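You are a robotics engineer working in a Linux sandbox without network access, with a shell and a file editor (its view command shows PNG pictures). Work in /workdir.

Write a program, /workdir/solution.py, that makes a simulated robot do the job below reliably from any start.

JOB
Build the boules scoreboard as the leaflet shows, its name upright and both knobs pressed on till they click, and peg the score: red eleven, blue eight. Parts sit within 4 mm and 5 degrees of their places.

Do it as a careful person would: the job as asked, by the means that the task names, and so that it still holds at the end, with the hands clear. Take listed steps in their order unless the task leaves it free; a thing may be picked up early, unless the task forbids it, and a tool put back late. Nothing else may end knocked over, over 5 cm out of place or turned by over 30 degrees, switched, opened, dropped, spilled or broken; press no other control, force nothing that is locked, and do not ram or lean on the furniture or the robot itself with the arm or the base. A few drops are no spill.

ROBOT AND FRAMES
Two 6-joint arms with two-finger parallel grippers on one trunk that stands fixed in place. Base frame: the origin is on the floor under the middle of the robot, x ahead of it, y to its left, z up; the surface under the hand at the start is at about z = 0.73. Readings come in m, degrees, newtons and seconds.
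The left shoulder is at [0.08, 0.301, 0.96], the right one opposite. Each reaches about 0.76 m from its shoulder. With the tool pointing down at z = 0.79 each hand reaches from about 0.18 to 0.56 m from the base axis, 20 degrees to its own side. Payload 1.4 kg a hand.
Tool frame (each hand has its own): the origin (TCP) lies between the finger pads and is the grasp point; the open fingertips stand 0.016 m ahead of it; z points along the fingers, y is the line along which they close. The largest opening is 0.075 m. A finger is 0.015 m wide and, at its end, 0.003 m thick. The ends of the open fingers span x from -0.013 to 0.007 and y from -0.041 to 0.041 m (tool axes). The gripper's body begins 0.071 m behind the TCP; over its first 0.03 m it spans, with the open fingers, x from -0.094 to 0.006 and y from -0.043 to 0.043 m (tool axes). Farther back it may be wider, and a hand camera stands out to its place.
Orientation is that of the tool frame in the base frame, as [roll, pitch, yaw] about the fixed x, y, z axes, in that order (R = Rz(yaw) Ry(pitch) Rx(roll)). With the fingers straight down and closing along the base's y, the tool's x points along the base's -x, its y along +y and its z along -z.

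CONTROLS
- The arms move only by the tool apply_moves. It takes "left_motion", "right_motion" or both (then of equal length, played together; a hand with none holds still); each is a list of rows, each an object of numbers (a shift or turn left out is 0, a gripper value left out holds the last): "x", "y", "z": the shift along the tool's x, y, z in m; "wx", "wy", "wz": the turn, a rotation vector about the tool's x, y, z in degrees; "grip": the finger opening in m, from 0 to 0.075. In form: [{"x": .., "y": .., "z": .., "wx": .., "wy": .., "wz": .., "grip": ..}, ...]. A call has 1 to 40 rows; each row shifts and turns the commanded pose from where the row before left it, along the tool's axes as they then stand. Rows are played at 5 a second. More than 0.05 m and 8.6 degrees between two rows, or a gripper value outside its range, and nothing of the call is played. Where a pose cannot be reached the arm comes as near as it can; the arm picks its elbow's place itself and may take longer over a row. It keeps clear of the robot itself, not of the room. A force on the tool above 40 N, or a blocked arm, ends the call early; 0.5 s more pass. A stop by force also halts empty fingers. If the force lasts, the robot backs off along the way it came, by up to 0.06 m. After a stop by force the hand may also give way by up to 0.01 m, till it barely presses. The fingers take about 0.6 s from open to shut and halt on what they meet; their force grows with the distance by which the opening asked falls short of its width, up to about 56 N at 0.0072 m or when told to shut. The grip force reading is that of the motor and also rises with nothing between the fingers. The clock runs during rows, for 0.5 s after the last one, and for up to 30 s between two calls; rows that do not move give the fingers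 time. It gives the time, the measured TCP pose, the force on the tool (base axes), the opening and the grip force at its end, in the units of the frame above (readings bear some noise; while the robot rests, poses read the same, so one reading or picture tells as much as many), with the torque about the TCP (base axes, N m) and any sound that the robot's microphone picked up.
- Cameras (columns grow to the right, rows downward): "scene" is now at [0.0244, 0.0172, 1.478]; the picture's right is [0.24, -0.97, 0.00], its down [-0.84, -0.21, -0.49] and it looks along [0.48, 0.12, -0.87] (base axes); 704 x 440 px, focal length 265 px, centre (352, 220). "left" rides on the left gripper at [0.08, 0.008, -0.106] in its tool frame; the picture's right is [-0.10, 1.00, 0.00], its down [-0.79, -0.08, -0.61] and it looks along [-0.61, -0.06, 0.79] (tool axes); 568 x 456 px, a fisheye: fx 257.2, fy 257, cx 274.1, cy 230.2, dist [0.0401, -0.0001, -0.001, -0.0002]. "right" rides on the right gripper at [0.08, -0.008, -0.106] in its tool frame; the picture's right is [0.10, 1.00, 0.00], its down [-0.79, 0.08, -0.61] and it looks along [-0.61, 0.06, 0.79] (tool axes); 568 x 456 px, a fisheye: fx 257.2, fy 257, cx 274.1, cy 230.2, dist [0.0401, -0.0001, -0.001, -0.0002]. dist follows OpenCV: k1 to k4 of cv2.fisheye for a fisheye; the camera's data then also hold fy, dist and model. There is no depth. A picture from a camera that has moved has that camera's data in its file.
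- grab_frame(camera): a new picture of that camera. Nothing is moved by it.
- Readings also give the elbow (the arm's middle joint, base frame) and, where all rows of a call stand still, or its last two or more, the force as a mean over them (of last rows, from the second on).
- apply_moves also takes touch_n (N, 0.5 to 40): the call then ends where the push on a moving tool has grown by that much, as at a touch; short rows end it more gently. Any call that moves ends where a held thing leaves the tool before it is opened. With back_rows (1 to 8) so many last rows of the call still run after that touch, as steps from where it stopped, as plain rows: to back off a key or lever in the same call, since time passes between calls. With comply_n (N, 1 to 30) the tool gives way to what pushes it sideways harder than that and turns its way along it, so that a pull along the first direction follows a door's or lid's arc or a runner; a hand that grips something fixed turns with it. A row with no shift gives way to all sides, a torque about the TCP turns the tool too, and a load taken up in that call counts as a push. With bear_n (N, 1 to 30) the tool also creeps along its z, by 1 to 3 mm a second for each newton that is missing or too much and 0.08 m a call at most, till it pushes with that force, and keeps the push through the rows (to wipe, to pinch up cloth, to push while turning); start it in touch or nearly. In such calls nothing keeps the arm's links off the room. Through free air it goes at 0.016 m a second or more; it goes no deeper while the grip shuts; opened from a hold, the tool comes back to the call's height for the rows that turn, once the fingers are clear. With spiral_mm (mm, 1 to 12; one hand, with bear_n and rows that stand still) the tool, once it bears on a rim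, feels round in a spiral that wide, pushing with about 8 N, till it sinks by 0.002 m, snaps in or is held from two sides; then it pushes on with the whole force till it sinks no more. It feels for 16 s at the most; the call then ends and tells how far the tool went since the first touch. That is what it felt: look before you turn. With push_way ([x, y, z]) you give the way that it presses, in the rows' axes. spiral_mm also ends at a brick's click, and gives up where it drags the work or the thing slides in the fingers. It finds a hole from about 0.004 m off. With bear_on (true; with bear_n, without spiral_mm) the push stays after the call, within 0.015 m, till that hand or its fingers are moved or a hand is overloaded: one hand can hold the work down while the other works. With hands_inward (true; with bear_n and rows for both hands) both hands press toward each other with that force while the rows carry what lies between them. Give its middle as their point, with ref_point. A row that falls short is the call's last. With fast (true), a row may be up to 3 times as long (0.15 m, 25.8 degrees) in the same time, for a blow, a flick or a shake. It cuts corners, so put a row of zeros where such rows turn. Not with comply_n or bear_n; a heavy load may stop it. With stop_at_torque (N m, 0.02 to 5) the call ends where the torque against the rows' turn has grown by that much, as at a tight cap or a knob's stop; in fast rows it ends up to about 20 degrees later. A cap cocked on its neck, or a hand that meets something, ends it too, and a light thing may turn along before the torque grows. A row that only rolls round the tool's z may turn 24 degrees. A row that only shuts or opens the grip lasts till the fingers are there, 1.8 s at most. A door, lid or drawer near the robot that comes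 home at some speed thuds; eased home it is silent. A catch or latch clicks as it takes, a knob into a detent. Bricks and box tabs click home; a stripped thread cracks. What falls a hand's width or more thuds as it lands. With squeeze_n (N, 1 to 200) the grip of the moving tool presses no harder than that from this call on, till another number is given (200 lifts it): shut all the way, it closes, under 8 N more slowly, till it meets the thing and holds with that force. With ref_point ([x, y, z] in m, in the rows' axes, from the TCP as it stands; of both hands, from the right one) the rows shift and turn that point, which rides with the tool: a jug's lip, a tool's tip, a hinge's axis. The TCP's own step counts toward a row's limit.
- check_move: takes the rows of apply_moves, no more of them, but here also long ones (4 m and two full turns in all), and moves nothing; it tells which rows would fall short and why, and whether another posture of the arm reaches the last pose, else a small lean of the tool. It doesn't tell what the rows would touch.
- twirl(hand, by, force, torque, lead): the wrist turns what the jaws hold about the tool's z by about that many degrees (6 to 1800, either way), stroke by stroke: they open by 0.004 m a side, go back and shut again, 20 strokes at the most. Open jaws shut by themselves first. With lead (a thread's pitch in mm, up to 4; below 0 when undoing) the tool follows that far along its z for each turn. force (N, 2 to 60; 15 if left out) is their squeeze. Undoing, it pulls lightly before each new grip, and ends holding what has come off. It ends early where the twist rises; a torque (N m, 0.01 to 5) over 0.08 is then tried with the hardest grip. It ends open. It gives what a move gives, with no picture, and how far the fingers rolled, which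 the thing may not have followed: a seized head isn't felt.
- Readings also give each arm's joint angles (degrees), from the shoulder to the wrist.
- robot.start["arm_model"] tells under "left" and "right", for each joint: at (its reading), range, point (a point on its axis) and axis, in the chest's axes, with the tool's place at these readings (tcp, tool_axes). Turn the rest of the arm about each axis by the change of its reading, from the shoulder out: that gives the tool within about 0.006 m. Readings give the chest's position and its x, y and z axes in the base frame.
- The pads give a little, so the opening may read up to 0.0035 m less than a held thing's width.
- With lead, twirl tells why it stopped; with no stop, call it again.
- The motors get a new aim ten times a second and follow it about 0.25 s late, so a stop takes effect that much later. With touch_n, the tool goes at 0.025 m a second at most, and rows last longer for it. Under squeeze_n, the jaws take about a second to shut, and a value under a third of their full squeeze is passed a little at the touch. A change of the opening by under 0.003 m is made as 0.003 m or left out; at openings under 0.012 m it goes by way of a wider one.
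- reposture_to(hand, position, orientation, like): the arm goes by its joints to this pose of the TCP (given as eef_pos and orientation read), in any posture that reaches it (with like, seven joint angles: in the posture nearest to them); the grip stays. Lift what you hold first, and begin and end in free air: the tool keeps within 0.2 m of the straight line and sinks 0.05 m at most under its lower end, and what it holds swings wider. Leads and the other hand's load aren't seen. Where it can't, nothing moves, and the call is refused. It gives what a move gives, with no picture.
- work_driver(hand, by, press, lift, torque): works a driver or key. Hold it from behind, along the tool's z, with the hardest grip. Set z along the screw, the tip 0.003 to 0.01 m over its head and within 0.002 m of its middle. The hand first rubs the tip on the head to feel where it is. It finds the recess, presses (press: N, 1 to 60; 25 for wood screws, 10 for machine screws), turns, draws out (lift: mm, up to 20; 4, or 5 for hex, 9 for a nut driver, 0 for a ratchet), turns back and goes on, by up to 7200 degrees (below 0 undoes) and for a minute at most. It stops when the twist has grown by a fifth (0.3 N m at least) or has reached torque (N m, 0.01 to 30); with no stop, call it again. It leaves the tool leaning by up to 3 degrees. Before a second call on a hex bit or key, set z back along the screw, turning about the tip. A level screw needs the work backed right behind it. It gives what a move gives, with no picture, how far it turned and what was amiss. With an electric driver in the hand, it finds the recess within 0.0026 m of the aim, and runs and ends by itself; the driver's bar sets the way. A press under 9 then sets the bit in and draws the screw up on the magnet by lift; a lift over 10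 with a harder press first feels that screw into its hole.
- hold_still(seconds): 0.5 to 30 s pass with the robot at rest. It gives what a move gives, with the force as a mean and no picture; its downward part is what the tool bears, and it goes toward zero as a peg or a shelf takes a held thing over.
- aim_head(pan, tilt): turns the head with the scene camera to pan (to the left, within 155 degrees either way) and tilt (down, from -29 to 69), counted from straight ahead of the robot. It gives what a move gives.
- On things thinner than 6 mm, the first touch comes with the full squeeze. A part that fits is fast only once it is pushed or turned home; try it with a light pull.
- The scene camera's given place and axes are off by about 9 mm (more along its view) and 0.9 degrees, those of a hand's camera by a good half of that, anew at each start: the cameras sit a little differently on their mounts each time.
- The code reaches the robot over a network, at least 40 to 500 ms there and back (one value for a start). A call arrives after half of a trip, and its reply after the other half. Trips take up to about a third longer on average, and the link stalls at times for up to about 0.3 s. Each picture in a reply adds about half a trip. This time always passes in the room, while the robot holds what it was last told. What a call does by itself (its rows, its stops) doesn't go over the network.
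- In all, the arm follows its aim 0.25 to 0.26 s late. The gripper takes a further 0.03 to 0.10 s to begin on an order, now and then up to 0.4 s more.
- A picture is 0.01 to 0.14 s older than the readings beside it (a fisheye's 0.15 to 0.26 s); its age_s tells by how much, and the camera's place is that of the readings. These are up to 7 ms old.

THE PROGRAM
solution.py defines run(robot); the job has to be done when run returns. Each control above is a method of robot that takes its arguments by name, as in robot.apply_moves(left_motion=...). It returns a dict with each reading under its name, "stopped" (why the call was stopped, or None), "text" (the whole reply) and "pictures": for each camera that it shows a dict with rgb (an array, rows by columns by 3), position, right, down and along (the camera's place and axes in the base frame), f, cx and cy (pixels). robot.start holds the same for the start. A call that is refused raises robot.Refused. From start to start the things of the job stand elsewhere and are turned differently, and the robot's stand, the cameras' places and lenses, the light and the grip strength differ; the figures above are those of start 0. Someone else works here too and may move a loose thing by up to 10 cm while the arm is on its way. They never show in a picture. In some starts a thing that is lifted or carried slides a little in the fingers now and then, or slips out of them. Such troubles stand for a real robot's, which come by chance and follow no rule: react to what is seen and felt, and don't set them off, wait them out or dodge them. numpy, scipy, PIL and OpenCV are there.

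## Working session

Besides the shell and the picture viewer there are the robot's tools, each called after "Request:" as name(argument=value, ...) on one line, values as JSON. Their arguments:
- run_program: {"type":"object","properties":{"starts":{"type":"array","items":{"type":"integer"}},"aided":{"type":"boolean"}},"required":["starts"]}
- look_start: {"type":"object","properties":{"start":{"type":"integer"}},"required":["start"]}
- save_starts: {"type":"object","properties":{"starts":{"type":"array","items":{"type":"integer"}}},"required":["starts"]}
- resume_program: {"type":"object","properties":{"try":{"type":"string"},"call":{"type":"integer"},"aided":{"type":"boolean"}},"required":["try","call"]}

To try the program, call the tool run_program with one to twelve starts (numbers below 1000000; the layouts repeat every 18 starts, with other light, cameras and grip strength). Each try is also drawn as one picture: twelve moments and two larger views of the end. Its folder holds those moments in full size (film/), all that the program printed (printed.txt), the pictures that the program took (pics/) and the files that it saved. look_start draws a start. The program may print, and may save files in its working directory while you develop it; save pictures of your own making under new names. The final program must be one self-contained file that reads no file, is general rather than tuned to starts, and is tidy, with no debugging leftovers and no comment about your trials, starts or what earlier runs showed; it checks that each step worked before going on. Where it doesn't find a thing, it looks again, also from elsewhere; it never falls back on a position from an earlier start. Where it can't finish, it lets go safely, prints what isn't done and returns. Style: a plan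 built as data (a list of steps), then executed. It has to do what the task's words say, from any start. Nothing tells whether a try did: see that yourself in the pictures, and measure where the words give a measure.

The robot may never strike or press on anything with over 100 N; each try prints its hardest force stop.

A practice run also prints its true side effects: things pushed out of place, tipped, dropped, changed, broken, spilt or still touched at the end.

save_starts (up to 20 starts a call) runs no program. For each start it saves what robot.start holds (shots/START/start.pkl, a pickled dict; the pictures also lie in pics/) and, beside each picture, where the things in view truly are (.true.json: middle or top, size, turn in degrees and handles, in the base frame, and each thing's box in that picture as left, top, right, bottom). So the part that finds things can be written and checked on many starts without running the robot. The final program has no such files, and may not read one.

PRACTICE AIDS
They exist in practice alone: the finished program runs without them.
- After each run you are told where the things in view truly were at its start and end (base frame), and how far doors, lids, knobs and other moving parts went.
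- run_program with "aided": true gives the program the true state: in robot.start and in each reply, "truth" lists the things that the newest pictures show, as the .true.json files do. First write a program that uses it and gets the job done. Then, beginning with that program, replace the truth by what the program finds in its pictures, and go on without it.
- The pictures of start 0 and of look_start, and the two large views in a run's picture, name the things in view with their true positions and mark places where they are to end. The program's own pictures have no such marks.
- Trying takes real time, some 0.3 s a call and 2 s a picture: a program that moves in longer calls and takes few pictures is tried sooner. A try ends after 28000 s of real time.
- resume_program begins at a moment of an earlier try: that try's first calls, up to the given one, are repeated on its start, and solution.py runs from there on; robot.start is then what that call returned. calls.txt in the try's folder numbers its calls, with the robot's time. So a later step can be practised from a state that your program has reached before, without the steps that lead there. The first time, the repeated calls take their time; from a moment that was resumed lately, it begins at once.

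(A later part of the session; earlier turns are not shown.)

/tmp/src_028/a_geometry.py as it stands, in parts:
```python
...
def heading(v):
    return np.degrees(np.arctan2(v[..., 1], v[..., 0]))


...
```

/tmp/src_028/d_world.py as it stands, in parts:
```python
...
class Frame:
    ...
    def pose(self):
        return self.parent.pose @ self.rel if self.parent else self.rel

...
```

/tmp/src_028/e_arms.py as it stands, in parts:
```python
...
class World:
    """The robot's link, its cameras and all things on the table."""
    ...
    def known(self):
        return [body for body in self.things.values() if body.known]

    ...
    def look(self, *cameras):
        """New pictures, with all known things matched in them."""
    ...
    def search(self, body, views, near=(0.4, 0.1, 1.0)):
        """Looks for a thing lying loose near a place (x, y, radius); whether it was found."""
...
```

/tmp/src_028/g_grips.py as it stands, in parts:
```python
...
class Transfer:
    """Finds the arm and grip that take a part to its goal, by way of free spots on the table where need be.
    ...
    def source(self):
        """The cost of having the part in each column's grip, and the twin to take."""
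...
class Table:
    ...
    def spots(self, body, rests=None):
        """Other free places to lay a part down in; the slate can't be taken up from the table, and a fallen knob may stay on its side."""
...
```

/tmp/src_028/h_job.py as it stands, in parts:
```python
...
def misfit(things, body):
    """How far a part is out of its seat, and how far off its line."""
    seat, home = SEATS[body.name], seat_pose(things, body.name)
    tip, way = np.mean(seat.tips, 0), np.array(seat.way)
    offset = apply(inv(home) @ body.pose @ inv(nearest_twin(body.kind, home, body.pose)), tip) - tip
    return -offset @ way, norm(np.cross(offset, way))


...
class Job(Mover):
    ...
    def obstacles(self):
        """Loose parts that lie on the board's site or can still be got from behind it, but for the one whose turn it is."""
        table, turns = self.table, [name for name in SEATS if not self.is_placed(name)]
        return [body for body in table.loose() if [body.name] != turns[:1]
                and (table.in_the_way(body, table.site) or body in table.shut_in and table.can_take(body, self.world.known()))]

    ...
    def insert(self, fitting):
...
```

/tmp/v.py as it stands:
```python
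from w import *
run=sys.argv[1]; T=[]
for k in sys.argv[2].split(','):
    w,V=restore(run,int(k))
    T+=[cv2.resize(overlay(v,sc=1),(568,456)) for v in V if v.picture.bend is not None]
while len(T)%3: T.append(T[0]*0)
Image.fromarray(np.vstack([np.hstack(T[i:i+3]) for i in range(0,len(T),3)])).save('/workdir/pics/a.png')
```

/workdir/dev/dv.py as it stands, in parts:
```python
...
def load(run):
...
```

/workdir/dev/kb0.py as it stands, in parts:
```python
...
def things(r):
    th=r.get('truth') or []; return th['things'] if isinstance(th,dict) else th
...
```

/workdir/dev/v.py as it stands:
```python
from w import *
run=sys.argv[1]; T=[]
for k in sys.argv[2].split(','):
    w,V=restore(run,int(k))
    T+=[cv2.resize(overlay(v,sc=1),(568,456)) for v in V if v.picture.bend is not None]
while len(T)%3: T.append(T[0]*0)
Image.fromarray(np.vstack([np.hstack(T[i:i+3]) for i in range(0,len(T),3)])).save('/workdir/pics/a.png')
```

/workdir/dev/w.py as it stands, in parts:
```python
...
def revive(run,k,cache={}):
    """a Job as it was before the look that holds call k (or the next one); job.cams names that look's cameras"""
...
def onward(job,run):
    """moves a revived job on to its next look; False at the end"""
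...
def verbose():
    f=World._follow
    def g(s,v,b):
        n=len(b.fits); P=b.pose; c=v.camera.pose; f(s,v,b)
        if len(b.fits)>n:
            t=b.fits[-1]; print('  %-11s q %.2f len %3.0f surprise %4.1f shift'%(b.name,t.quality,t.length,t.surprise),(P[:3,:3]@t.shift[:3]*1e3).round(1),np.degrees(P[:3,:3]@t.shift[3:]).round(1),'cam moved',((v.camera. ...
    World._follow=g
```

View /workdir/pics/a.png

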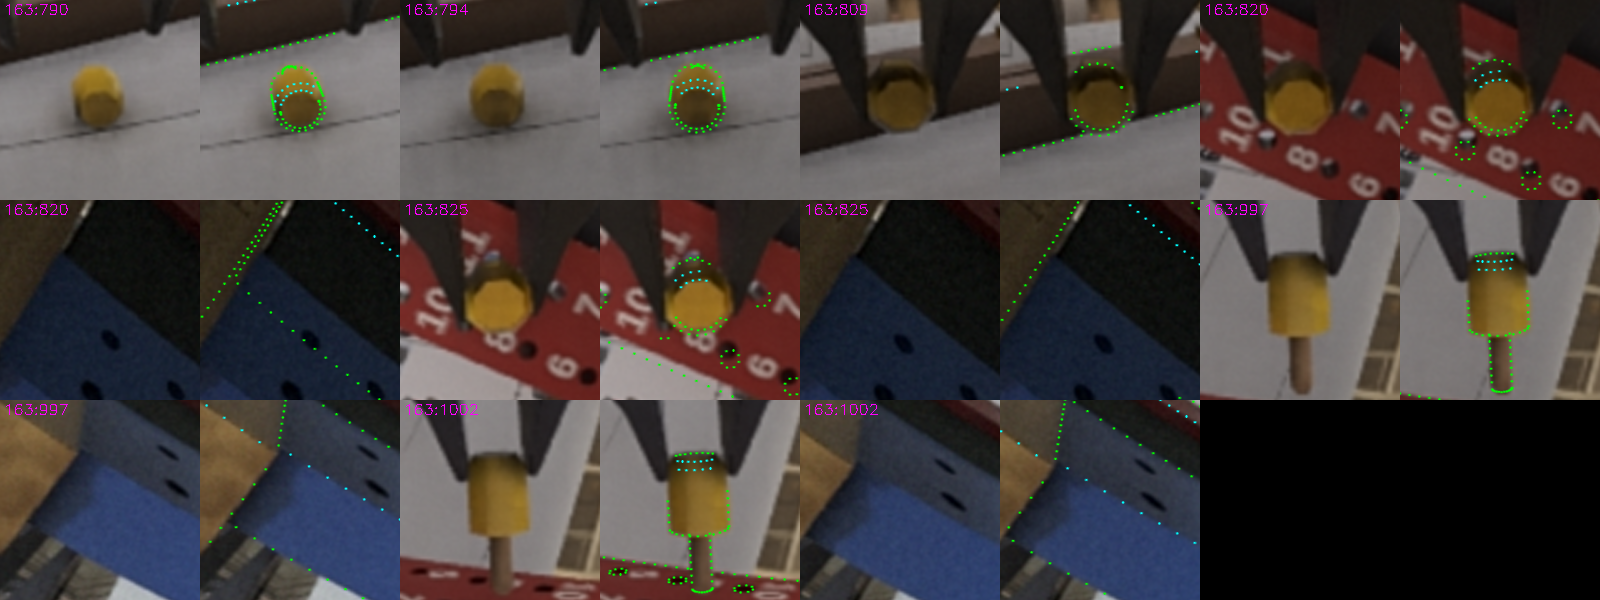

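```bash
cd /workdir/dev && python v.py 028_start163 820,825,1002; sed -n 1,215p ../src/d_world.py
```

```text
# ---------------------------------------------------------------- the filter

def spread(mm, degrees, axes=np.eye(4)):
    """A pose's covariance from its spreads along and about some axes."""
    R = np.kron(np.eye(2), axes[:3, :3])
    sigma = np.r_[np.broadcast_to(mm, 3) * MM, np.radians(np.broadcast_to(degrees, 3))]
    return R * sigma ** 2 @ R.T


def adjoint(T):
    A = np.kron(np.eye(2), T[:3, :3])
    A[:3, 3:] = np.cross(T[:3, 3], T[:3, :3].T).T
    return A


class Filter:
    """A Kalman filter on the errors of all its members."""

    def __init__(self):
        self.members, self.P = [], np.zeros((0, 0))

    def enrol(self, member, covariance):
        n = len(self.P)
        self.members.append(member)
        self.P = np.pad(self.P, (0, len(covariance)))
        self.P[n:, n:] = covariance
        return slice(n, len(self.P))

    def fade(self, index, keep, noise):
        self.P[index] *= keep
        self.P[:, index] *= keep
        self.P[index, index] += noise

    def update(self, G, H, b):
        """Takes in the information H and b about G times the errors."""
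        PG = self.P @ G.T
        gain = PG @ np.linalg.inv(np.eye(len(H)) + H @ G @ PG)
        self.P -= gain @ H @ PG.T
        self.P = (self.P + self.P.T) / 2
        for member in self.members:
            member.correct(gain[member.index] @ b)


class Frame:
    """A pose that rides on its parent, known only so well."""

    def __init__(self, kalman, parent=None, rel=np.eye(4), covariance=np.zeros((6, 6))):
        self.kalman, self.parent, self.rel = kalman, parent, rel
        self.index = kalman.enrol(self, covariance)

    @property
    def pose(self):
        return self.parent.pose @ self.rel if self.parent else self.rel

    def jacobian(self):
        J = self.parent.jacobian() if self.parent else np.zeros((6, len(self.kalman.P)))
        J[:, self.index] = adjoint(self.pose)
        return J

    def correct(self, error):
        self.rel = self.rel @ twist(error)

    def settle(self, parent, rel, covariance):
        self.parent, self.rel = parent, rel
        self.kalman.fade(self.index, 0.0, covariance)

    def loosen(self, covariance):
        self.kalman.fade(self.index, 1.0, covariance)


class Joints:
    """Where an arm truly is, given its readings: a shifted base, and joints with offsets, sag, play and drift."""
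    OFFSET, SAG, SLUMP = [0.8, 0.7, 0.8, 2.8, 1.6, 2.1], [0, 2, 2, 4, 4, 2], [0, 0, 0, 0.12, 0.15, 0.1]
    PLAY, DRIFT = [0.12, 0.03, 0.03, 0.06, 0.08, 0.1], [0.06, 0.06, 0.06, 0.1, 0.12, 0.1]

    def __init__(self, kalman, chain, q):
        self.kalman, self.chain = kalman, chain
        sigma = np.r_[[0.005] * 3, self.OFFSET, self.SAG, self.SLUMP, self.PLAY, self.DRIFT]
        # The readings are nearly right about the fingertips' place, so the base's shift undoes most of the offsets there.
        tie = np.eye(len(sigma))
        tie[:3, 4:8] = -chain.jacobian(q)[:3, 1:5]
        self.index = kalman.enrol(self, tie * sigma ** 2 @ tie.T)
        self.values, self.way, self.q = np.zeros(len(sigma)), np.zeros(6), q
        self.read(q)

    def _terms(self, q):
        J = self.chain.jacobian(q)
        weight = self.chain.pose(q)[:3, :3] @ (-0.035, 0, -0.1)
        lever = -np.degrees(J[2] + np.cross(J[3:].T, weight)[:, 2])
        return np.hstack([np.diag(v) for v in (np.ones(6), lever, np.tanh(lever / 0.01), -self.way, np.ones(6))])

    def read(self, q):
        keep = math.exp(-norm(q - self.q) / 40)
        self.values[-6:] *= keep
        self.kalman.fade(slice(self.index.stop - 6, self.index.stop), keep, (1 - keep ** 2) * np.diag(self.DRIFT) ** 2)
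        self.way = np.clip(self.way + (q - self.q) / 0.15, -1, 1)
        self.q, self.terms = q, self._terms(q)
        self.correct(0.0)

    def correct(self, error):
        self.values = self.values + error
        self.true = self.q + self.terms @ self.values[3:]
        self.pose = move(self.values[:3]) @ self.chain.pose(self.true)

    def jacobian(self):
        J = np.zeros((6, len(self.kalman.P)))
        J[:, self.index] = np.hstack([np.eye(6, 3), adjoint(move(self.pose[:3, 3])) @ self.chain.jacobian(self.true) @ self.terms])
        return J

    def reading_for(self, true):
        return true - self._terms(true) @ self.values[3:]


class Body(Frame):
    """A thing with a shape; known tells whether its pose can be trusted."""

    def __init__(self, kalman, name, kind):
        super().__init__(kalman, rel=shift(0.35, 0.0, TABLE))
        self.name, self.kind, self.shape = name, kind, kind.shape
        self.known, self.fits = False, []
        self.tumbled = False     # whether it may lie in any way, and not only on the table
        self.trusted = False     # whether it is taken to sit in the fingers as it was gripped, whatever the pictures seem to show
        self.failures = []       # the arms and grips that it didn't work with

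    @property
    def centre(self):
        return apply(self.pose, self.shape.middle)

    @property
    def size(self):
        return norm(np.ptp(self.shape.blocks[0], axis=0))

    @property
    def seated(self):
        return isinstance(self.parent, Body) and self.parent.name != "holder"

    def rides_on(self, other):
        return self is other or (isinstance(self.parent, Body) and self.parent.rides_on(other))


FAIR, GOOD, FINE = 0.33, 0.4, 0.5      # the qualities from which a match is heeded, speaks for a thing, and is heeded in the hand
CLEARLY = 2.0                          # the merit of a thing that is seen beyond doubt


@dataclass
class Fit:
    """How a body's edges matched a picture: its shift from the guess, and the information about that."""
    shift: np.ndarray
    H: np.ndarray
    b: np.ndarray
    quality: float
    length: float
    surprise: float

    @property
    def merit(self):
        """Above 0 where the picture speaks for the body being there."""
        return (self.quality - GOOD) * math.sqrt(min(self.length, 400))


class View:
    """A picture, taken by a camera of the filter, in which bodies are matched."""

    def __init__(self, world, camera, data):
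        self.world, self.camera, self.picture = world, camera, Picture(data)
        x, y = grid(np.arange(0.25, 0.65, 0.01), np.arange(-0.4, 0.7, 0.01))
        table = np.c_[x, y, np.full(len(x), TABLE)]
        table = table[self.sees(table)]
        if len(table) > 150:
            self.picture.balance(self.pixels(table))
            world.whites[camera] = self.picture.white
        self.picture.white = world.whites.get(camera, self.picture.white)

    def pixels(self, points):
        return self.picture.project(apply(inv(self.camera.pose), points))

    def sees(self, points, but=()):
        seen = self.picture.shows(self.pixels(points))
        seen[seen] = ~self.world.hides(self.camera.pose[:3, 3], points[seen], but)
        return seen

    def _outline(self, body, M):
        """The rows of a body's outline that show when its pose in the camera is M."""
        eye = inv(M)[:3, 3]
        rows = body.shape.outline(eye)
        rows = rows[~body.shape.hides(eye, rows[:, :3], -0.0006)]
        if not body.shape.solids:
            return rows[self.picture.shows(self.picture.project(apply(M, rows[:, :3])))]
        return rows[self.sees(apply(self.camera.pose @ M, rows[:, :3]), [body])]

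    def _edges(self, rows, M):
        """Pixels, normals, pixel lengths and the pixels' Jacobians by the body's pose."""
        points = rows[:, :3]
        pixels = self.picture.project(apply(M, points))
        slope = np.stack([self.picture.project(apply(M, points + 1e-5 * axis)) - pixels for axis in np.eye(3)], -1) / 1e-5
        along, out = (slope @ rows[:, 5:8, None])[..., 0], (slope @ rows[:, 8:11, None])[..., 0]
        normals = unit(along)[:, ::-1] * (-1, 1)
        normals *= np.where((normals * out).sum(1) < 0, -1, 1)[:, None]
        return pixels, normals, norm(along, axis=1) * rows[:, 4], np.concatenate([slope, np.cross(points[:, None], slope)], -1)

    def _seek(self, rows, M, S):
        """The shift, within the covariance S, at which an outline best fits the blurred picture."""
        rows = rows[::1 + len(rows) // 110]
        pixels, normals, lengths, J = self._edges(rows, M)
        values, vectors = np.linalg.eigh(S)
        root = vectors * np.sqrt(np.maximum(values, 0))
        _, sways, ways = np.linalg.svd((J @ root).reshape(-1, 6) / math.sqrt(len(rows)), full_matrices=False)
        root, weights = root @ ways.T, np.minimum(lengths, 6)
        if sways[0] < 1.0:
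            return np.zeros(6)
        blurs = [b for b in (6.0, 3.0, 1.5) if b < min(sways[0], norm(pixels.std(0)) / (8 if STEEL in rows[:, 3] else 2))] + [1.0]
        random = np.random.default_rng(0)
        z = random.normal(size=(int(np.clip(40 * np.maximum(sways / blurs[0], 1).prod(), 400, 6000)), 6)) * 1.4 * np.minimum(sways, 1)
```

View /workdir/pics/a.png

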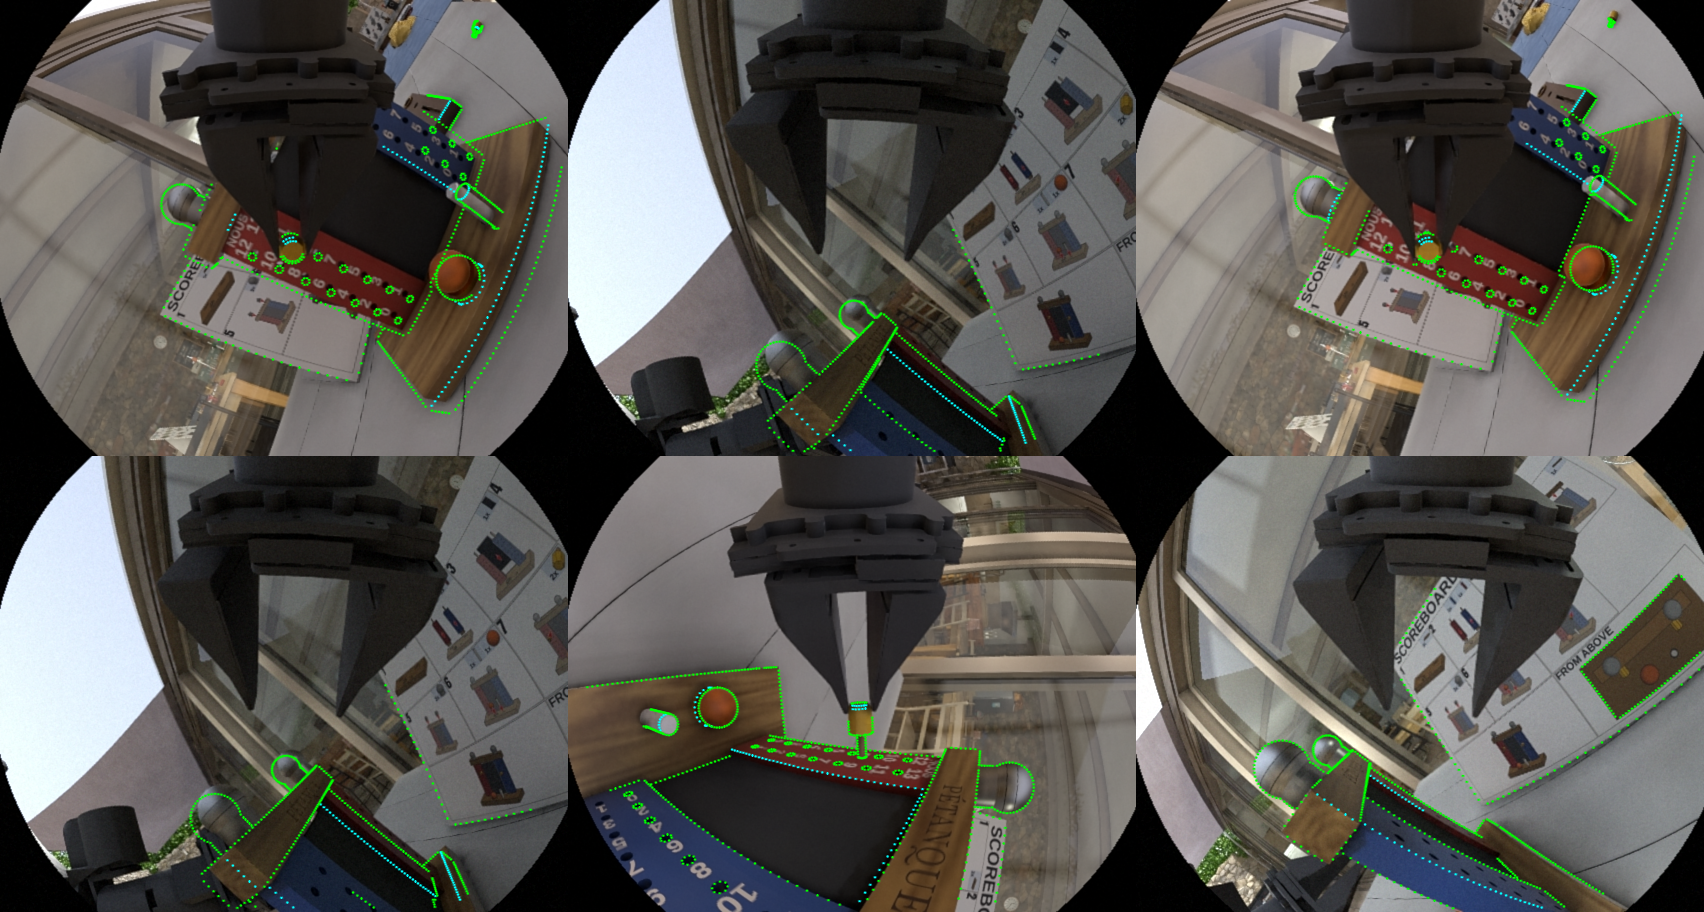

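```bash
cd /workdir/dev && cat > /tmp/r1.py <<'E'
import sys; sys.path.insert(0,'/workdir/dev')
from w import *
verbose()
run=sys.argv[1]
job=revive(run,int(sys.argv[2])); w=job.world
tr=World.track
def track(s,v):
    print('VIEW',[n for n,c in s.cameras.items() if c is v.camera]); tr(s,v)
World.track=track
for _ in range(int(sys.argv[3])):
    print('LOOK',w.robot.n,job.cams); w.look(*job.cams)
    print('  foot',np.round(w.things['foot'].pose[:3,3]*1e3,1), {a.load.name:np.round(np.array(misfit(w.things,a.load))*1e3,1) for a in w.arms if a.load and a.load.name!='foot'})
    if not onward(job,run): break
E
python /tmp/r1.py 028_start163 820 2; grep -n "NUDGED" ../src/*.py; sed -n 215,262p ../src/d_world.py
```

```text
LOOK 817 ('left', 'right')
VIEW ['left']
  red post    q 0.87 len 539 surprise  1.8 shift [-0.8  0.2 -1.1] [0.1 0.2 0. ] cam moved [ 0.4 -0.1  0.5]
  foot        q 0.82 len 436 surprise  0.8 shift [ 0.1 -0.  -0.1] [ 0.   0.  -0.1] cam moved [-0.2  0.  -0. ]
  leaflet     q 0.91 len 160 surprise  2.2 shift [ 0.1 -0.1  0.3] [-0.1 -0.   0.1] cam moved [ 0. -0.  0.]
  blue post   q 0.80 len 196 surprise  3.6 shift [-0.   0.1 -0.3] [ 0.1  0.  -0. ] cam moved [-0.1  0.  -0. ]
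  chalk       q 0.88 len 112 surprise  1.9 shift [-0.2 -0.1 -0. ] [-0.1  0.2  0. ] cam moved [0. 0. 0.]
  holder      q 0.92 len  66 surprise  0.9 shift [-0.1  0.  -0.2] [ 0.  0. -0.] cam moved [-0.1  0.  -0.1]
  jack        q 0.77 len 110 surprise  0.4 shift [-0.1  0.1 -0.2] [-0.  0.  0.] cam moved [ 0. -0.  0.]
  name bar    q 0.84 len  80 surprise  1.1 shift [-0.1 -0.2  0.1] [ 0.1 -0.  -0. ] cam moved [ 0.  0. -0.]
  first knob  q 0.81 len  98 surprise  0.6 shift [-0.1 -0.   0.1] [-0. -0.  0.] cam moved [ 0. -0. -0.]
  second peg  q 0.64 len  43 surprise  6.5 shift [-0.4  0.5 -0.4] [ 0.1 -0.  -0.1] cam moved [-0.1 -0.  -0.1]
VIEW ['right']
  name bar    q 0.78 len 316 surprise  6.4 shift [ 2.  -0.3  0.3] [ 0.1 -0.2 -0.1] cam moved [-1.1  0.2  0.1]
  second knob q 0.86 len 147 surprise  1.1 shift [ 0.   0.2 -0.1] [-0.1  0.2 -0. ] cam moved [ 0.1 -0.2  0. ]
  blue post   q 0.91 len  96 surprise  1.5 shift [-0.4  0.1  0. ] [0.  0.1 0. ] cam moved [ 0.1 -0.1  0. ]
  leaflet     q 0.71 len 132 surprise  6.2 shift [-0.6  0.4 -0.2] [0.1 0.2 0. ] cam moved [0. 0. 0.]
  first knob  q 0.79 len  83 surprise  1.3 shift [-0.   0.   0.1] [ 0. -0.  0.] cam moved [-0.  0.  0.]
  slate       q 0.68 len  46 surprise  9.0 shift [-0.4  0.9  0.1] [0.1 0.1 0.1] cam moved [ 0.1 -0.5  0.2]
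  red post    q 0.61 len 133 surprise  6.0 shift [-0.5  0.2 -0.1] [0.  0.1 0. ] cam moved [-0.  -0.   0.1]
  foot        q 0.61 len  66 surprise  9.5 shift [-7.9  8.9  0. ] [-0.  -0.  -1.3] cam moved [ 0.  -0.1  0. ]
  foot [486.7 287.7 730. ] {'first peg': array([24.9,  4.5])}
LOOK 822 ('left', 'right')
VIEW ['left']
  leaflet     q 0.89 len 156 surprise  7.8 shift [0.3 0.3 0.3] [-0.2  0.   0.2] cam moved [ 0.1 -0.1  0. ]
  holder      q 0.90 len  55 surprise  0.5 shift [-0.1 -0.  -0. ] [-0.  0. -0.] cam moved [0. 0. 0.]
  chalk       q 0.64 len 118 surprise 17.0 shift [2.1 1.7 0.3] [-0.   0.1  0. ] cam moved [-0.4  0.  -0.3]
  first knob  q 0.45 len 103 surprise 15.2 shift [-0.  -1.3  0.1] [ 0.1 -0.  -0.4] cam moved [-0.3  0.2  0. ]
  name bar    q 0.75 len  79 surprise 13.3 shift [-1.1 -4.4 -2.3] [ 0.3 -0.8 -2.5] cam moved [-0.  0.  0.]
  second peg  q 0.58 len  23 surprise  0.6 shift [-0.2  0.1 -0. ] [ 0.  0. -0.] cam moved [-0. -0. -0.]
  red post    q 0.08 len 424 surprise 11.4 shift [ 0.  -0.1 -0.4] [-0.1  0.   0.1] cam moved [0. 0. 0.]
  slate       q 0.76 len  80 surprise 15.1 shift [ 2.6 -2.3  4.5] [-0.6  1.1  0.9] cam moved [-0.  0. -0.]
  jack        q 0.16 len 123 surprise  1.9 shift [ 0.1 -0.3  0.1] [-0.  -0.   0.1] cam moved [0. 0. 0.]
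  foot        q 0.89 len 419 surprise  8.6 shift [  5.2 -10.   -0.1] [0.  0.  1.8] cam moved [-0.   0.   0.1]
  blue post   q 0.84 len 198 surprise  3.8 shift [ 0.2  0.1 -0.2] [-0.   0.  -0.1] cam moved [0.2 0.  0.1]
VIEW ['right']
  second knob q 0.90 len 173 surprise  1.5 shift [ 0.3 -0.1 -0. ] [-0.1  0.2 -0. ] cam moved [-0.1 -0.  -0. ]
  name bar    q 0.64 len 320 surprise 16.0 shift [ 3.2 -1.4  2.1] [-1.   0.2  1.3] cam moved [ 0.  -0.2 -0. ]
  first knob  q 0.81 len  83 surprise  4.0 shift [ 0.4 -0.4  0.1] [ 0.1 -0.  -0.2] cam moved [-0. -0.  0.]
  blue post   q 0.85 len  56 surprise  2.1 shift [ 0.4 -0.1 -0. ] [-0.  -0.1  0. ] cam moved [-0.1  0.   0. ]
  leaflet     q 0.71 len 132 surprise  2.5 shift [-0.4  0.1 -0.1] [0.  0.1 0. ] cam moved [0. 0. 0.]
  red post    q 0.59 len 161 surprise  0.0 shift [0. 0. 0.] [ 0.  0. -0.] cam moved [ 0. -0.  0.]
  foot        q 0.70 len  63 surprise  6.1 shift [-6.9  6.6  0. ] [-0.  -0.  -0.1] cam moved [ 0. -0. -0.]
  foot [487.4 286.  729.9] {'first peg': array([24.6,  2.4])}
../src/e_arms.py:139:NUDGED = spread((4, 4, 0.1), (0.05, 0.05, 4))
../src/e_arms.py:227:            leeway = spread(1.5, 2) if body.parent else on_table(body.pose, NUDGED)
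        z = random.normal(size=(int(np.clip(40 * np.maximum(sways / blurs[0], 1).prod(), 400, 6000)), 6)) * 1.4 * np.minimum(sways, 1)
        for blur in np.repeat(blurs, 2):
            moved = pixels + (z @ (J @ root).reshape(-1, 6).T).reshape(len(z), -1, 2)
            score = self.picture.evidence(moved, normals, rows[:, 3].astype(int), blur) @ weights / weights.sum()
            best = z[np.argsort(0.005 * (z * z).sum(1) - score)[:30]]
            z = np.vstack([best, np.repeat(best, 15, 0) + random.normal(size=(450, 6)) * np.minimum(0.6 * blur / sways, 0.4)])
        return root @ z[0]

    def match(self, body, pose, S):
        """Fits a body, guessed at a pose with the covariance S against the camera."""
        guess = inv(self.camera.pose) @ pose
        rows = self._outline(body, guess)
        return self._refine(body, guess, S, self._seek(rows, guess, S)) if len(rows) >= 10 else None

    def _refine(self, body, guess, S, x):
        """Draws an outline, from a shift, onto the nearest edges; a seventh unknown lets it swell or shrink a little."""
        S, x = block_diag(S, 1.0), np.r_[x, 0.0]
        for reach, widths in ((4, (1.6, 1.2, 0.9)), (2.5, (0.9, 0.7, 0.6)), (2, (0.6, 0.5))):
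            M = guess @ twist(x[:6])
            rows = self._outline(body, M)
            if len(rows) < 10:
                return None
            pixels, normals, lengths, J = self._edges(rows, M)
            A = (normals[:, None] @ J)[:, 0]
            scale = norm(A[:, :3], axis=1) * MM
            offsets, strengths = self.picture.peaks(pixels, normals, rows[:, 3].astype(int), reach)
            offsets, lengths = offsets + (A @ x[:6])[:, None], np.minimum(lengths, 4)
            A = np.c_[A, np.hypot(0.25, 0.2 * scale) * (rows[:, 3] > 0)]
            for width in widths:
                near = strengths * np.exp(-0.5 * ((offsets - (A @ x)[:, None]) / np.hypot(width, 0.25 * scale)[:, None]) ** 2)
                found = near.sum(1)
                weights = lengths / 4 * found / (found + 0.3)
                weights *= min(1.0, 20 / max(weights.sum(), 1e-6)) / ((0.6 * width) ** 2 + (0.2 * scale) ** 2)
                H, b = A.T @ (A * weights[:, None]), A.T @ (weights * (near * offsets).sum(1) / (found + 1e-9))
                pull = np.linalg.solve(np.eye(7) + H @ S, b)
                x = S @ pull
        lengths = lengths * (rows[:, 3] > 0)
        quality = near.max(1) @ lengths / (lengths.sum() + 5) / body.kind.contrast
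        tie = H[:6, 6] / (H[6, 6] + 1)
        return Fit(x[:6], H[:6, :6] - np.outer(tie, H[6, :6]), b[:6] - tie * b[6], float(quality), float(lengths.sum()), float(pull @ x))

    def speaks_for(self, body, pose):
        """The merit of one of the poses in which a thing looks much the same; for the bar, by how well its name reads."""
        if body.kind is not KINDS["bar"]:
            fit = self.match(body, pose, self.doubt(body) + spread(1, 1))
            return fit.merit if fit and fit.length > 25 else 0.0
        side = -np.sign(apply(inv(pose), self.camera.pose[:3, 3])[1])
        x, z = np.meshgrid(span(45, 0.5), BAR_HEIGHT / 2 - span(11, 0.5))
```

```bash
cd /workdir/dev && cat x4.py | head -40; cat trace.py; tail -60 ../runs/028_start164/trace.txt | cut -c1-200
```

```text
def experiment(robot):
    job = Job(World(robot)); w = job.world; bar = w.things['name bar']
    job.survey()
    while not job.knows_all(): job.find()
    job.table = Table(w); job.table.site = w.things['foot'].pose
    check = World.turns_out_otherwise
    for rolls in (1, 2):
        World.turns_out_otherwise = lambda *a: False
        U = np.eye(4)
        for k in range(rolls):
            # pretend, so that it is rolled the wrong way
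            bar.rel = bar.rel @ bar.kind.lookalikes[0]
            if k: 
                pass
            try: job.bring('name bar', aside=True)
            except Trouble as e: say('TROUBLE', e)
        World.turns_out_otherwise = check
        job.lose(bar); say('NOW RECOVER')
        for k in range(6):
            try:
                if not bar.known: job.find()
                say('UP', bar.pose[2, 2])
                if bar.pose[2, 2] > 0.7: break
                job.bring('name bar', aside=True)
            except Trouble as e: say('TROUBLE', e)
        views = job.watch(bar.centre, 0.08)
        say('READS', [[round(v.speaks_for(bar, bar.pose @ T), 1) for v in views] for T in [np.eye(4), *bar.kind.lookalikes]])
    job.stand_down()


# ---- development only
import pickle, time, traceback, sys
np.set_printoptions(precision=2, suppress=True, linewidth=200)

class Logged:
    def __init__(self, robot):
        self._r, self._f = robot, open('log.pkl', 'wb')
        self.start, self.Refused, self.n, self.pics, self.clock, self.truth = robot.start, robot.Refused, 0, 0, 0.0, {}
        pickle.dump(('start', {}, robot.start), self._f)
    def note(self, *a):
        pickle.dump(('note', a, None), self._f); self._f.flush()
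    def __getattr__(self, name):
        def call(**kw):
            self.n += 1
            try:
                r = getattr(self._r, name)(**kw)
            except self.Refused as e:
                pickle.dump((name, kw, {'refused': str(e)}), self._f); say('REFUSED', e)
                raise
            s = dict(r); self.clock = r.get('clock', self.clock)
            s['pictures'] = {c: dict(p, rgb=cv2.imencode('.png', np.asarray(p['rgb']))[1]) for c, p in r.get('pictures', {}).items()}
            if name != 'grab_frame': s.pop('truth', None)
            else:
                th = r.get('truth') or []
                self.truth[kw['camera']] = th['things'] if isinstance(th, dict) else th
            pickle.dump((name, kw, s), self._f); self._f.flush()
            odd = [k + ': ' + str(v) for k, v in r.items() if 'joints allow' not in k and 'every row' not in k and 'so far' not in k and not k.startswith(('left_', 'right_', 'chest', 'head')) and k not in ('text', 'pictures', 'truth', 'clock', 'stopped')]
            if name != 'grab_frame' and (odd or r['stopped']): say('REPLY', r['stopped'], odd)
            return r
        return call

LOG, DEPTH, TRACE, T0 = None, 0, None, time.time()
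def say(*a):
    global TRACE
    TRACE = TRACE or open('trace.txt', 'w')
    print('%4d %4.0f %4.0f' % (LOG.n, LOG.clock, time.time() - T0), ' ' * DEPTH, *a, file=TRACE, flush=True)

def brief(a):
    if isinstance(a, Body): return a.name
    if isinstance(a, Arm): return a.hand
    if isinstance(a, Leg): return '%s grip %s z%s' % (a.arm.hand, (a.grip.pose[:3, 3] * 1e3).round(), a.grip.pose[:3, 2].round(2))
    if isinstance(a, Fitting): return '%s short %.0f strength %.0f' % (a.body.name, a.short * 1e3, a.arm.strength(a.arm.angles(a.aim(0.0))))
    if isinstance(a, (str, float, int, bool)): return str(a)
    return ''

def traced(cls, name, after=None):
    f = getattr(cls, name)
    def g(self, *a, **k):
        global DEPTH
        if after is None: say(name, *[brief(x) for x in a], *['%s=%s' % (n, brief(v)) for n, v in k.items()])
        DEPTH += 1; n0 = LOG.n
        try:
            r = f(self, *a, **k)
        except Trouble as e:
            say('!', name, repr(e)); raise
        finally:
            DEPTH -= 1
        if after: after(self, r, LOG.n - n0, *a, **k)
        return r
    setattr(cls, name, g)

def snapshot(w):
    return dict(things={n: (b.pose, b.known, getattr(b.parent, 'name', None) if isinstance(b.parent, Body) else 'hand' if b.parent else None) for n, b in w.things.items()},
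                cameras={n: c.pose for n, c in w.cameras.items()}, tools={a.hand: a.tool.pose for a in w.arms}, q={a.hand: a.q for a in w.arms})

def off_seat(job, body):
    if body.name not in SEATS or body.name == 'foot' or not job.table: return ''
    S = seat_pose(job.things, body.name); F = job.things['foot'].pose[:3, :3]
    if norm(S[:3, 3] - body.pose[:3, 3]) > 0.22: return ''
    P = min((body.pose @ t for t in body.kind.twins), key=lambda P: apart(P, S)[1])
    return '%s off %s rot %s' % (body.name, F.T @ (P[:3, 3] - S[:3, 3]) * 1e3, np.degrees(F.T @ untwist(P @ inv(S))[3:]))

def after_look(job, views, n, *cams, target=None):
    w = job.world; LOG.note('look', cams, snapshot(w))
    short = lambda n: n[0] + n.split()[-1][:3] if ' ' in n else n[:4]
    say('look', ','.join(cams), ' '.join('%s %s' % (short(b.name), '/'.join('%.0f' % (100 * f.quality) + ('!' if f.surprise > 20 else '') for f in b.fits)) for b in w.known() if b.fits),
        *[off_seat(job, b) for b in w.known() if (b.parent and not isinstance(b.parent, Body)) or (b.seated and b.name not in job.placed)])

def after_settle(job, r, n, arm, pose, tolerance, way, point=(0, 0, 0)):
    say('settle', n, 'miss', ((apply(arm.tool.pose, point) - apply(pose, point)) * 1e3).round(1), 'deg %.2f' % apart(pose, arm.tool.pose)[1], 'trim', arm.trim.round(1))

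FIT = None
def state(job, arm):
    f = FIT
    if f is None or f.arm is not arm or arm.load is not f.body: return ''
    R = f.home[:3, :3]; A = f.aim(0.0)
    return 'tip %s rot %s' % ((R.T @ (apply(arm.tool.pose, f.tip) - apply(A, f.tip)) * 1e3).round(1), np.degrees(R.T @ untwist(arm.tool.pose @ inv(A))[3:]).round(1))

def after_glide(job, r, n, arm, pose, pace=0.25):
    say('glide miss', ((arm.tool.pose[:3, 3] - pose[:3, 3]) * 1e3).round(1), 'deg %.1f' % apart(pose, arm.tool.pose)[1], state(job, arm))

def after_stir(job, r, n, arm, pose, point, way, force, radius, sway=0):
    say('stir %.1fN r%.0f' % (force, radius * 1e3), state(job, arm))

def after_relax(job, r, n, arm, force=None):
    say('relax', state(job, arm))

def after_play(job, r, n, arm, *a, **k):
    if sys._getframe(2).f_code.co_name == 'press': say('push', state(job, arm), 'F', r[arm.hand + '_force'], 'lead', (arm.order - arm.joints.q).round(1))

_fit = Fitting.__init__
def _fit2(self, *a, **k):
    global FIT
    _fit(self, *a, **k); FIT = self
Fitting.__init__ = _fit2

def after_fingers(job, r, n, arm, gap, **k):
    say('fingers %.1f -> %.1f force %.0f' % (gap * 1e3, arm.gap * 1e3, r[arm.hand + '_gripper_force']))

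def after_search(w, r, n, body, *a, **k):
    say('search', body.name, r, body.centre[:2] * 1e3 if r else '')

def world_state(w):
    M = w.kalman.members
    return dict(P=w.kalman.P.copy(), whites={n: w.whites.get(c) for n, c in w.cameras.items()}, loads=[(a.load and a.load.name, a.burden, a.grip) for a in w.arms], gaps=[a.gap for a in w.arms],
                members=[(m.values, m.way, m.q) if isinstance(m, Joints) else (M.index(m.parent) if m.parent else None, m.rel, getattr(m, 'known', None)) for m in M])
EVENTS, LOOKING = [], False
def log_states():
    settle, look = Frame.settle, Job.look
    def settle2(self, parent, rel, covariance):
        if isinstance(self, Body) and not LOOKING and self.name != 'jaws':
            M = self.kalman.members; EVENTS.append((LOG.n, self.name, M.index(parent) if parent else None, rel, covariance))
        settle(self, parent, rel, covariance)
    def look2(job, *cams, **k):
        global LOOKING
        LOG.note('state', cams, dict(world_state(job.world), events=list(EVENTS), site=job.table and job.table.site, placed=set(job.placed), tumbled=[b.name for b in job.things.values() if b.tumbled])); EVENTS.clear(); LOOKING = True
        try: return look(job, *cams, **k)
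        finally: LOOKING = False
    Frame.settle, Job.look = settle2, look2
def install():
    log_states()
    for n in ('survey', 'take', 'put', 'insert', 'enter', 'bring', 'release', 'observe', 'clear_site', 'find', 'withdraw', 'press', 'set_down', 'verify', 'inspect', 'lose', 'stand_down', 'place'):
        if hasattr(Job, n): traced(Job, n)
    traced(Job, 'look', after_look); traced(Job, 'settle', after_settle); traced(Job, 'glide', after_glide); traced(Job, 'fingers', after_fingers)
    traced(Job, 'stir', after_stir); traced(Job, 'relax', after_relax); traced(Job, 'play', after_play)
    traced(World, 'search', after_search); traced(World, 'spot', lambda w, r, n, body, *a: say('spot', body.name, r))
    for s in PLAN: s.action = getattr(Job, s.action.__name__)
    traced(Table, 'choose_site', lambda t, r, n: say('site', t.site[:2, 3], heading(t.site[:3, 0])))

real_run = run
def run(robot):
    global LOG
    LOG = Logged(robot); install()
    try:
        experiment(LOG)
    except Exception:
        say(traceback.format_exc()); print(traceback.format_exc()[-300:])
 306  562 1362   observe left  
 308  579 1376   observe right  
 314  586 1388   look left,right,scene foot 71/64/60 rpos 81/54 bpos 73/91/48 slat 72 leaf 84/60 fkno 84 skno 91 fpeg 59 speg 72/69
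 314  586 1399   search name bar True [338.81 163.33]
 314  586 1399  clear_site
 314  586 1399   place name bar aside=True
 314  586 1399    bring name bar True
 314  586 1400     ! bring NoGrip('no grip moves the name bar')
 314  586 1400    lose name bar tumbled=False
 314  586 1400    ! place NoGrip('no grip moves the name bar')
 314  586 1400   ! clear_site NoGrip('no grip moves the name bar')
 314  586 1400  find
 314  586 1400   observe left  
 316  604 1412   observe right  
 322  608 1422   look left,right,scene foot 60/88/57 rpos 87/58 bpos 58/89 hold 52 slat 91/82 leaf 84/63 jack 70 chal 49 fkno 92 fpeg 64 speg 69
 322  608 1434   search name bar True [338.84 163.59]
 322  608 1434  clear_site
 322  608 1434   place name bar aside=True
 322  608 1434    bring name bar True
 322  608 1435     ! bring NoGrip('no grip moves the name bar')
 322  608 1435    lose name bar tumbled=False
 322  608 1435    ! place NoGrip('no grip moves the name bar')
 322  608 1435   ! clear_site NoGrip('no grip moves the name bar')
 322  608 1435  find
 322  608 1435   observe left  
 324  623 1445   observe right  
 330  626 1454   look left,right,scene foot 50/81/58 rpos 59 bpos 71/85 hold 81 slat 90/82 leaf 79/64 fpeg 64
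 330  626 1465   search name bar True [338.61 163.48]
 330  626 1465  clear_site
 330  626 1465   place name bar aside=True
 330  626 1465    bring name bar True
 330  626 1466     ! bring NoGrip('no grip moves the name bar')
 330  626 1466    lose name bar tumbled=False
 330  626 1466    ! place NoGrip('no grip moves the name bar')
 330  626 1466   ! clear_site NoGrip('no grip moves the name bar')
 330  626 1466  find
 330  626 1466   observe left  
 332  640 1475   observe right  
 338  644 1487   look left,right,scene foot 56/77/55 rpos 57 bpos 60/78/42 hold 56/66 slat 91/84 leaf 57/65 jack 68 chal 42 fkno 79 speg 72
 338  644 1499   search name bar True [338.97 163.52]
 338  644 1499  clear_site
 338  644 1499   place name bar aside=True
 338  644 1499    bring name bar True
 338  644 1500     ! bring NoGrip('no grip moves the name bar')
 338  644 1500    lose name bar tumbled=False
 338  644 1500    ! place NoGrip('no grip moves the name bar')
 338  644 1500   ! clear_site NoGrip('no grip moves the name bar')
 338  644 1500  find
 338  644 1500   observe left  
 340  663 1513   observe right  
 346  667 1524   look left,right,scene foot 48/63/74 rpos 71/56 bpos 75/43 hold 24/57 slat 69/85 leaf 76/65 jack 38 chal 70/76 fkno 82 skno 62/73 fpeg 72 speg 66
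 346  667 1535   search name bar True [338.85 163.57]
 346  667 1535  clear_site
 346  667 1535   place name bar aside=True
 346  667 1535    bring name bar True
 346  667 1536     ! bring NoGrip('no grip moves the name bar')
 346  667 1536    lose name bar tumbled=False
 346  667 1536    ! place NoGrip('no grip moves the name bar')
 346  667 1536   ! clear_site NoGrip('no grip moves the name bar')
 346  667 1536  stand_down
```

```bash
cd /workdir/dev && grep -v "settle\|glide miss\|stir\|fingers" ../runs/028_start164/trace.txt | sed -n 8,95p | cut -c1-170; python v.py 028_start164 322; cat > /tmp/r2.py <<'E'
import sys; sys.path.insert(0,'/workdir/dev')
from w import *
job=revive('028_start164',330); w=job.world
for b in w.things.values(): print(b.name,b.known,np.round(b.centre*1e3),round(heading(b.pose[:2,0])),np.round(b.pose[2,:3],2))
job.find=None
views=w.look(*job.cams); bar=w.things['name bar']; print(w.search(bar,views), bar.pose.round(3))
t=Transfer(w.arms,bar,w.known()); print('source',np.sort(t.source()[0])[:8])
for drop in w.known():
    if drop is not bar:
        t=Transfer(w.arms,bar,[b for b in w.known() if b is not drop]); c=t.source()[0]
        if np.isfinite(c).any(): print('without',drop.name,np.sort(c)[:3])
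print([b.name for b in job.obstacles()], len(job.table.spots(bar)))
E
python /tmp/r2.py
```

```text
  10   19   22   search leaflet True [648.33 -10.34]
  10   19   22   search first knob True [427.96 -30.65]
  10   19   23   search second knob True [539.01  57.61]
  10   19   25   search first peg True [ 392.13 -160.91]
  10   19   27   search second peg True [326.31 -82.52]
  17   36   50   look left,right foot 85 rpos 78/62 bpos 75/50 hold 87 nbar 83 slat 77 leaf 93/70 jack 84 chal 58 fkno 77 skno 85 fpeg 58 speg 71
  17   36   50   lose first peg tumbled=False
  17   36   52   search first peg True [ 389.29 -162.55]
  24   47   71   look left,right foot 62/70 rpos 82/58 bpos 86/66 hold 90/84 nbar 83/84 slat 89/70 leaf 82/60 jack 69/76 chal 40/59 fkno 85/74 skno 86/80 fpeg 61/67 speg 
  31   56   87   look left,right foot 61/80 rpos 74/61 bpos 89/63 hold 78/87 nbar 60/87 slat 89/84 leaf 83/63 jack 71 fkno 84 skno 79/75 fpeg 63/68 speg 52/67
  31   56  545  site [0.48 0.2 ] -140.0
  31   56  545  place foot
  31   56  545   bring foot False
  31   56  546    take foot left grip [-61. -18.  25.] z[ 0.  0. -1.]
  38   99  579     look left foot 76 bpos 77 nbar 95 leaf 85
  42  105  586     look left foot 76 bpos 76 nbar 95 leaf 79
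  51  115  602     look left foot 81 bpos 71 nbar 94 leaf 83 
  51  115  602    put left 
  57  128  626     look left foot 80 rpos 89 bpos 88 leaf 76 skno 65 
  69  139  646     relax 
  69  139  646     release left
  74  143  652     look left foot 81 rpos 86 bpos 89 leaf 78 skno 69
  74  143  652  place red post
  74  143  652   bring red post False
  74  143  656    take red post left grip [ 3. -8. 75.] z[0. 1. 0.]
  79  153  668     look left foot 75 rpos 85 bpos 86 leaf 84 skno 84
  83  159  675     look left foot 72 rpos 85 bpos 85 leaf 84 skno 84
  94  173  693     look left foot 72 rpos 88 bpos 84 leaf 85 skno 88 
  94  173  699    put left 
  98  184  718     look left foot 68 rpos 90 bpos 92 nbar 94 speg 69 
 104  191  728     relax 
 104  191  728     release left
 109  196  735     look left rpos 85 bpos 88 nbar 94 speg 66
 109  196  735    take red post left grip [ 3. -7. 79.] z[ 0.    0.87 -0.5 ]
 114  203  744     look left foot 79 rpos 87 bpos 91 nbar 95
 118  208  750     look left foot 77 rpos 91 bpos 88 nbar 96
 135  225  778     look left foot 80 rpos 93 bpos 90 nbar 96 
 135  225  779    insert red post short 0 strength 17
 139  236  799     observe right   
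 146  252  831     look left,right foot 93/77 rpos 60/66 bpos 70 hold 60 nbar 82 slat 92 leaf 81/83 chal 59 fkno 91 skno 80 fpeg 75 speg 74 red post off [-2.53 -1.41 38.6
 151  260  849     look left,right foot 91/79 rpos 52/61 bpos 72 hold 56 nbar 82 slat 91 leaf 82/83 chal 60 fkno 86 skno 89 fpeg 76 speg 78 red post off [ 1.98  0.51 27.0
 155  267  861     enter red post short 0 strength 16
 165  283  897     relax tip [ 0.2 -3.7 -0.3] rot [-0.6 -0.1  0.3]
 165  283  897     release left
 168  286  902     verify red post
 171  288  909      look left,right foot 58/81 rpos 62/79 bpos 71 hold 42 nbar 83 slat 94 leaf 82/85 chal 60 fkno 79 skno 94 fpeg 74 speg 75 red post off [-0.2  -3.49  0.
 171  288  909  place blue post
 171  288  909   bring blue post False
 171  288  909    take blue post left grip [-3. -7. 63.] z[ 0.    0.91 -0.42]
 180  310  932     look left foot 83 bpos 93 hold 55 nbar 92 leaf 82 fkno 84 skno 91
 184  316  939     look left foot 82 bpos 89 hold 63 nbar 91 fkno 73 skno 90
 193  326  955     look left foot 80 bpos 92 hold 56 nbar 90 fkno 74 skno 92 
 193  326  955    insert blue post short 0 strength 13
 197  342  978     observe right   
 204  358 1009     look left,right foot 85/70 rpos 86/81 bpos 54/78 hold 40 nbar 71/68 slat 89 leaf 86 jack 56 chal 57 fkno 71/80 skno 75 fpeg 78 speg 58 blue post off [-
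 209  365 1024     look left,right foot 87/70 rpos 85/85 bpos 49/75 hold 36 nbar 65/67 slat 87 leaf 86 jack 60 chal 62 fkno 72/77 fpeg 68 speg 66 blue post off [-1.13 -1.
 217  380 1050     enter blue post short 0 strength 13
 228  399 1099      look left,right foot 72/58 rpos 88/83 bpos 61/86 hold 40 nbar 63/68 slat 91 leaf 82 jack 49 chal 66 fkno 72/78 fpeg 66 speg 63 blue post off [0.36 1.3
 236  415 1133     relax tip [ 2.2 -2.   0.6] rot [-0.1 -0.4 -0.1]
 236  415 1133     release left
 239  419 1139     verify blue post
 242  420 1145      look left,right foot 63/68 rpos 68/87 bpos 68/89 hold 33 nbar 67/68 slat 86 leaf 84 jack 49 chal 65 fkno 83/74 fpeg 66 speg 73 blue post off [ 1.08 -2
 242  420 1145  clear_site
 242  420 1145   place name bar aside=True
 242  420 1145    bring name bar True
 242  420 1146     take name bar left grip [ 0.  0. 16.] z[ 0.  0. -1.]
 251  446 1169      look left foot 54 rpos 86 bpos 81 nbar 78 slat 79 leaf 82 skno 86
 255  451 1176      look left foot 55 rpos 83 bpos 80 nbar 75 slat 80 leaf 83 skno 84
 270  464 1192      look left foot 54 rpos 81 bpos 82 nbar 72 slat 78 leaf 80 skno 82 
 270  464 1194     put left 
 272  470 1203       REPLY stopped in row 7 (left hand): the held thing left the tool; the commanded pose is now the measured one ['stopped in row 7 (left hand): the held
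 272  470 1203       ! play Trouble('stopped in row 7 (left hand): the held thing left the tool; the commanded pose is now the measured one')
 272  470 1203      ! put Trouble('stopped in row 7 (left hand): the held thing left the tool; the commanded pose is now the measured one')
 272  470 1203     ! bring Trouble('stopped in row 7 (left hand): the held thing left the tool; the commanded pose is now the measured one')
 272  470 1203    ! place Trouble('stopped in row 7 (left hand): the held thing left the tool; the commanded pose is now the measured one')
 272  470 1203   ! clear_site Trouble('stopped in row 7 (left hand): the held thing left the tool; the commanded pose is now the measured one')
 272  470 1203  lose name bar
 272  470 1203  find
 272  470 1203   observe left  
 274  476 1209   observe right  
 282  491 1228   look left,right,scene foot 59/83/52 rpos 86/94/65 bpos 91/86/44 hold 62 slat 94/77 leaf 73/64 jack 77 chal 55 fkno 75 skno 73 fpeg 76 speg 57
 282  491 1241   search name bar True [338.67 163.93]
 282  491 1241   lose name bar tumbled=False
 282  491 1241   observe left  
 284  509 1257   observe right  
 290  518 1271   look left,right,scene foot 63/59/70 rpos 64/65/57 bpos 74/68/42 hold 30/84 slat 77/89 leaf 79/80/66 jack 31 chal 60 fkno 81/68 fpeg 69/77 speg 73/69
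 290  518 1287   search name bar True [338.69 163.53]
 290  518 1287  clear_site
foot True [469. 209. 742.] -139 [ 0.01 -0.    1.  ]
red post True [531. 233. 838.] -139 [ 0.01 -0.    1.  ]
blue post True [437. 152. 839.] -139 [ 0.01 -0.    1.  ]
holder True [ 496. -121.  741.] -88 [ 0. -0.  1.]
name bar False [339. 164. 742.] 108 [0. 1. 0.]
slate True [495. -66. 816.] -89 [ 0.   -0.01  1.  ]
leaflet True [645. -13. 774.] -94 [ 0.   -0.03  1.  ]
jack True [ 498. -207.  767.] -88 [ 0. -0.  1.]
chalk True [ 496. -153.  767.] -88 [0.01 0.01 1.  ]
first knob True [427. -32. 749.] 0 [-0. -0.  1.]
second knob True [539.  56. 748.] 0 [ 0.   -0.01  1.  ]
first peg True [ 391. -163.  737.] -107 [-0.   -1.    0.01]
second peg True [326. -84. 737.] -85 [ 0. -1. -0.]
True [[-0.302  0.006  0.953  0.327]
 [ 0.953 -0.003  0.302  0.16 ]
 [ 0.004  1.    -0.005  0.742]
 [ 0.     0.     0.     1.   ]]
source [inf inf inf inf inf inf inf inf]
without foot [0.6191 1.0205 1.2807]
['name bar'] 126
```

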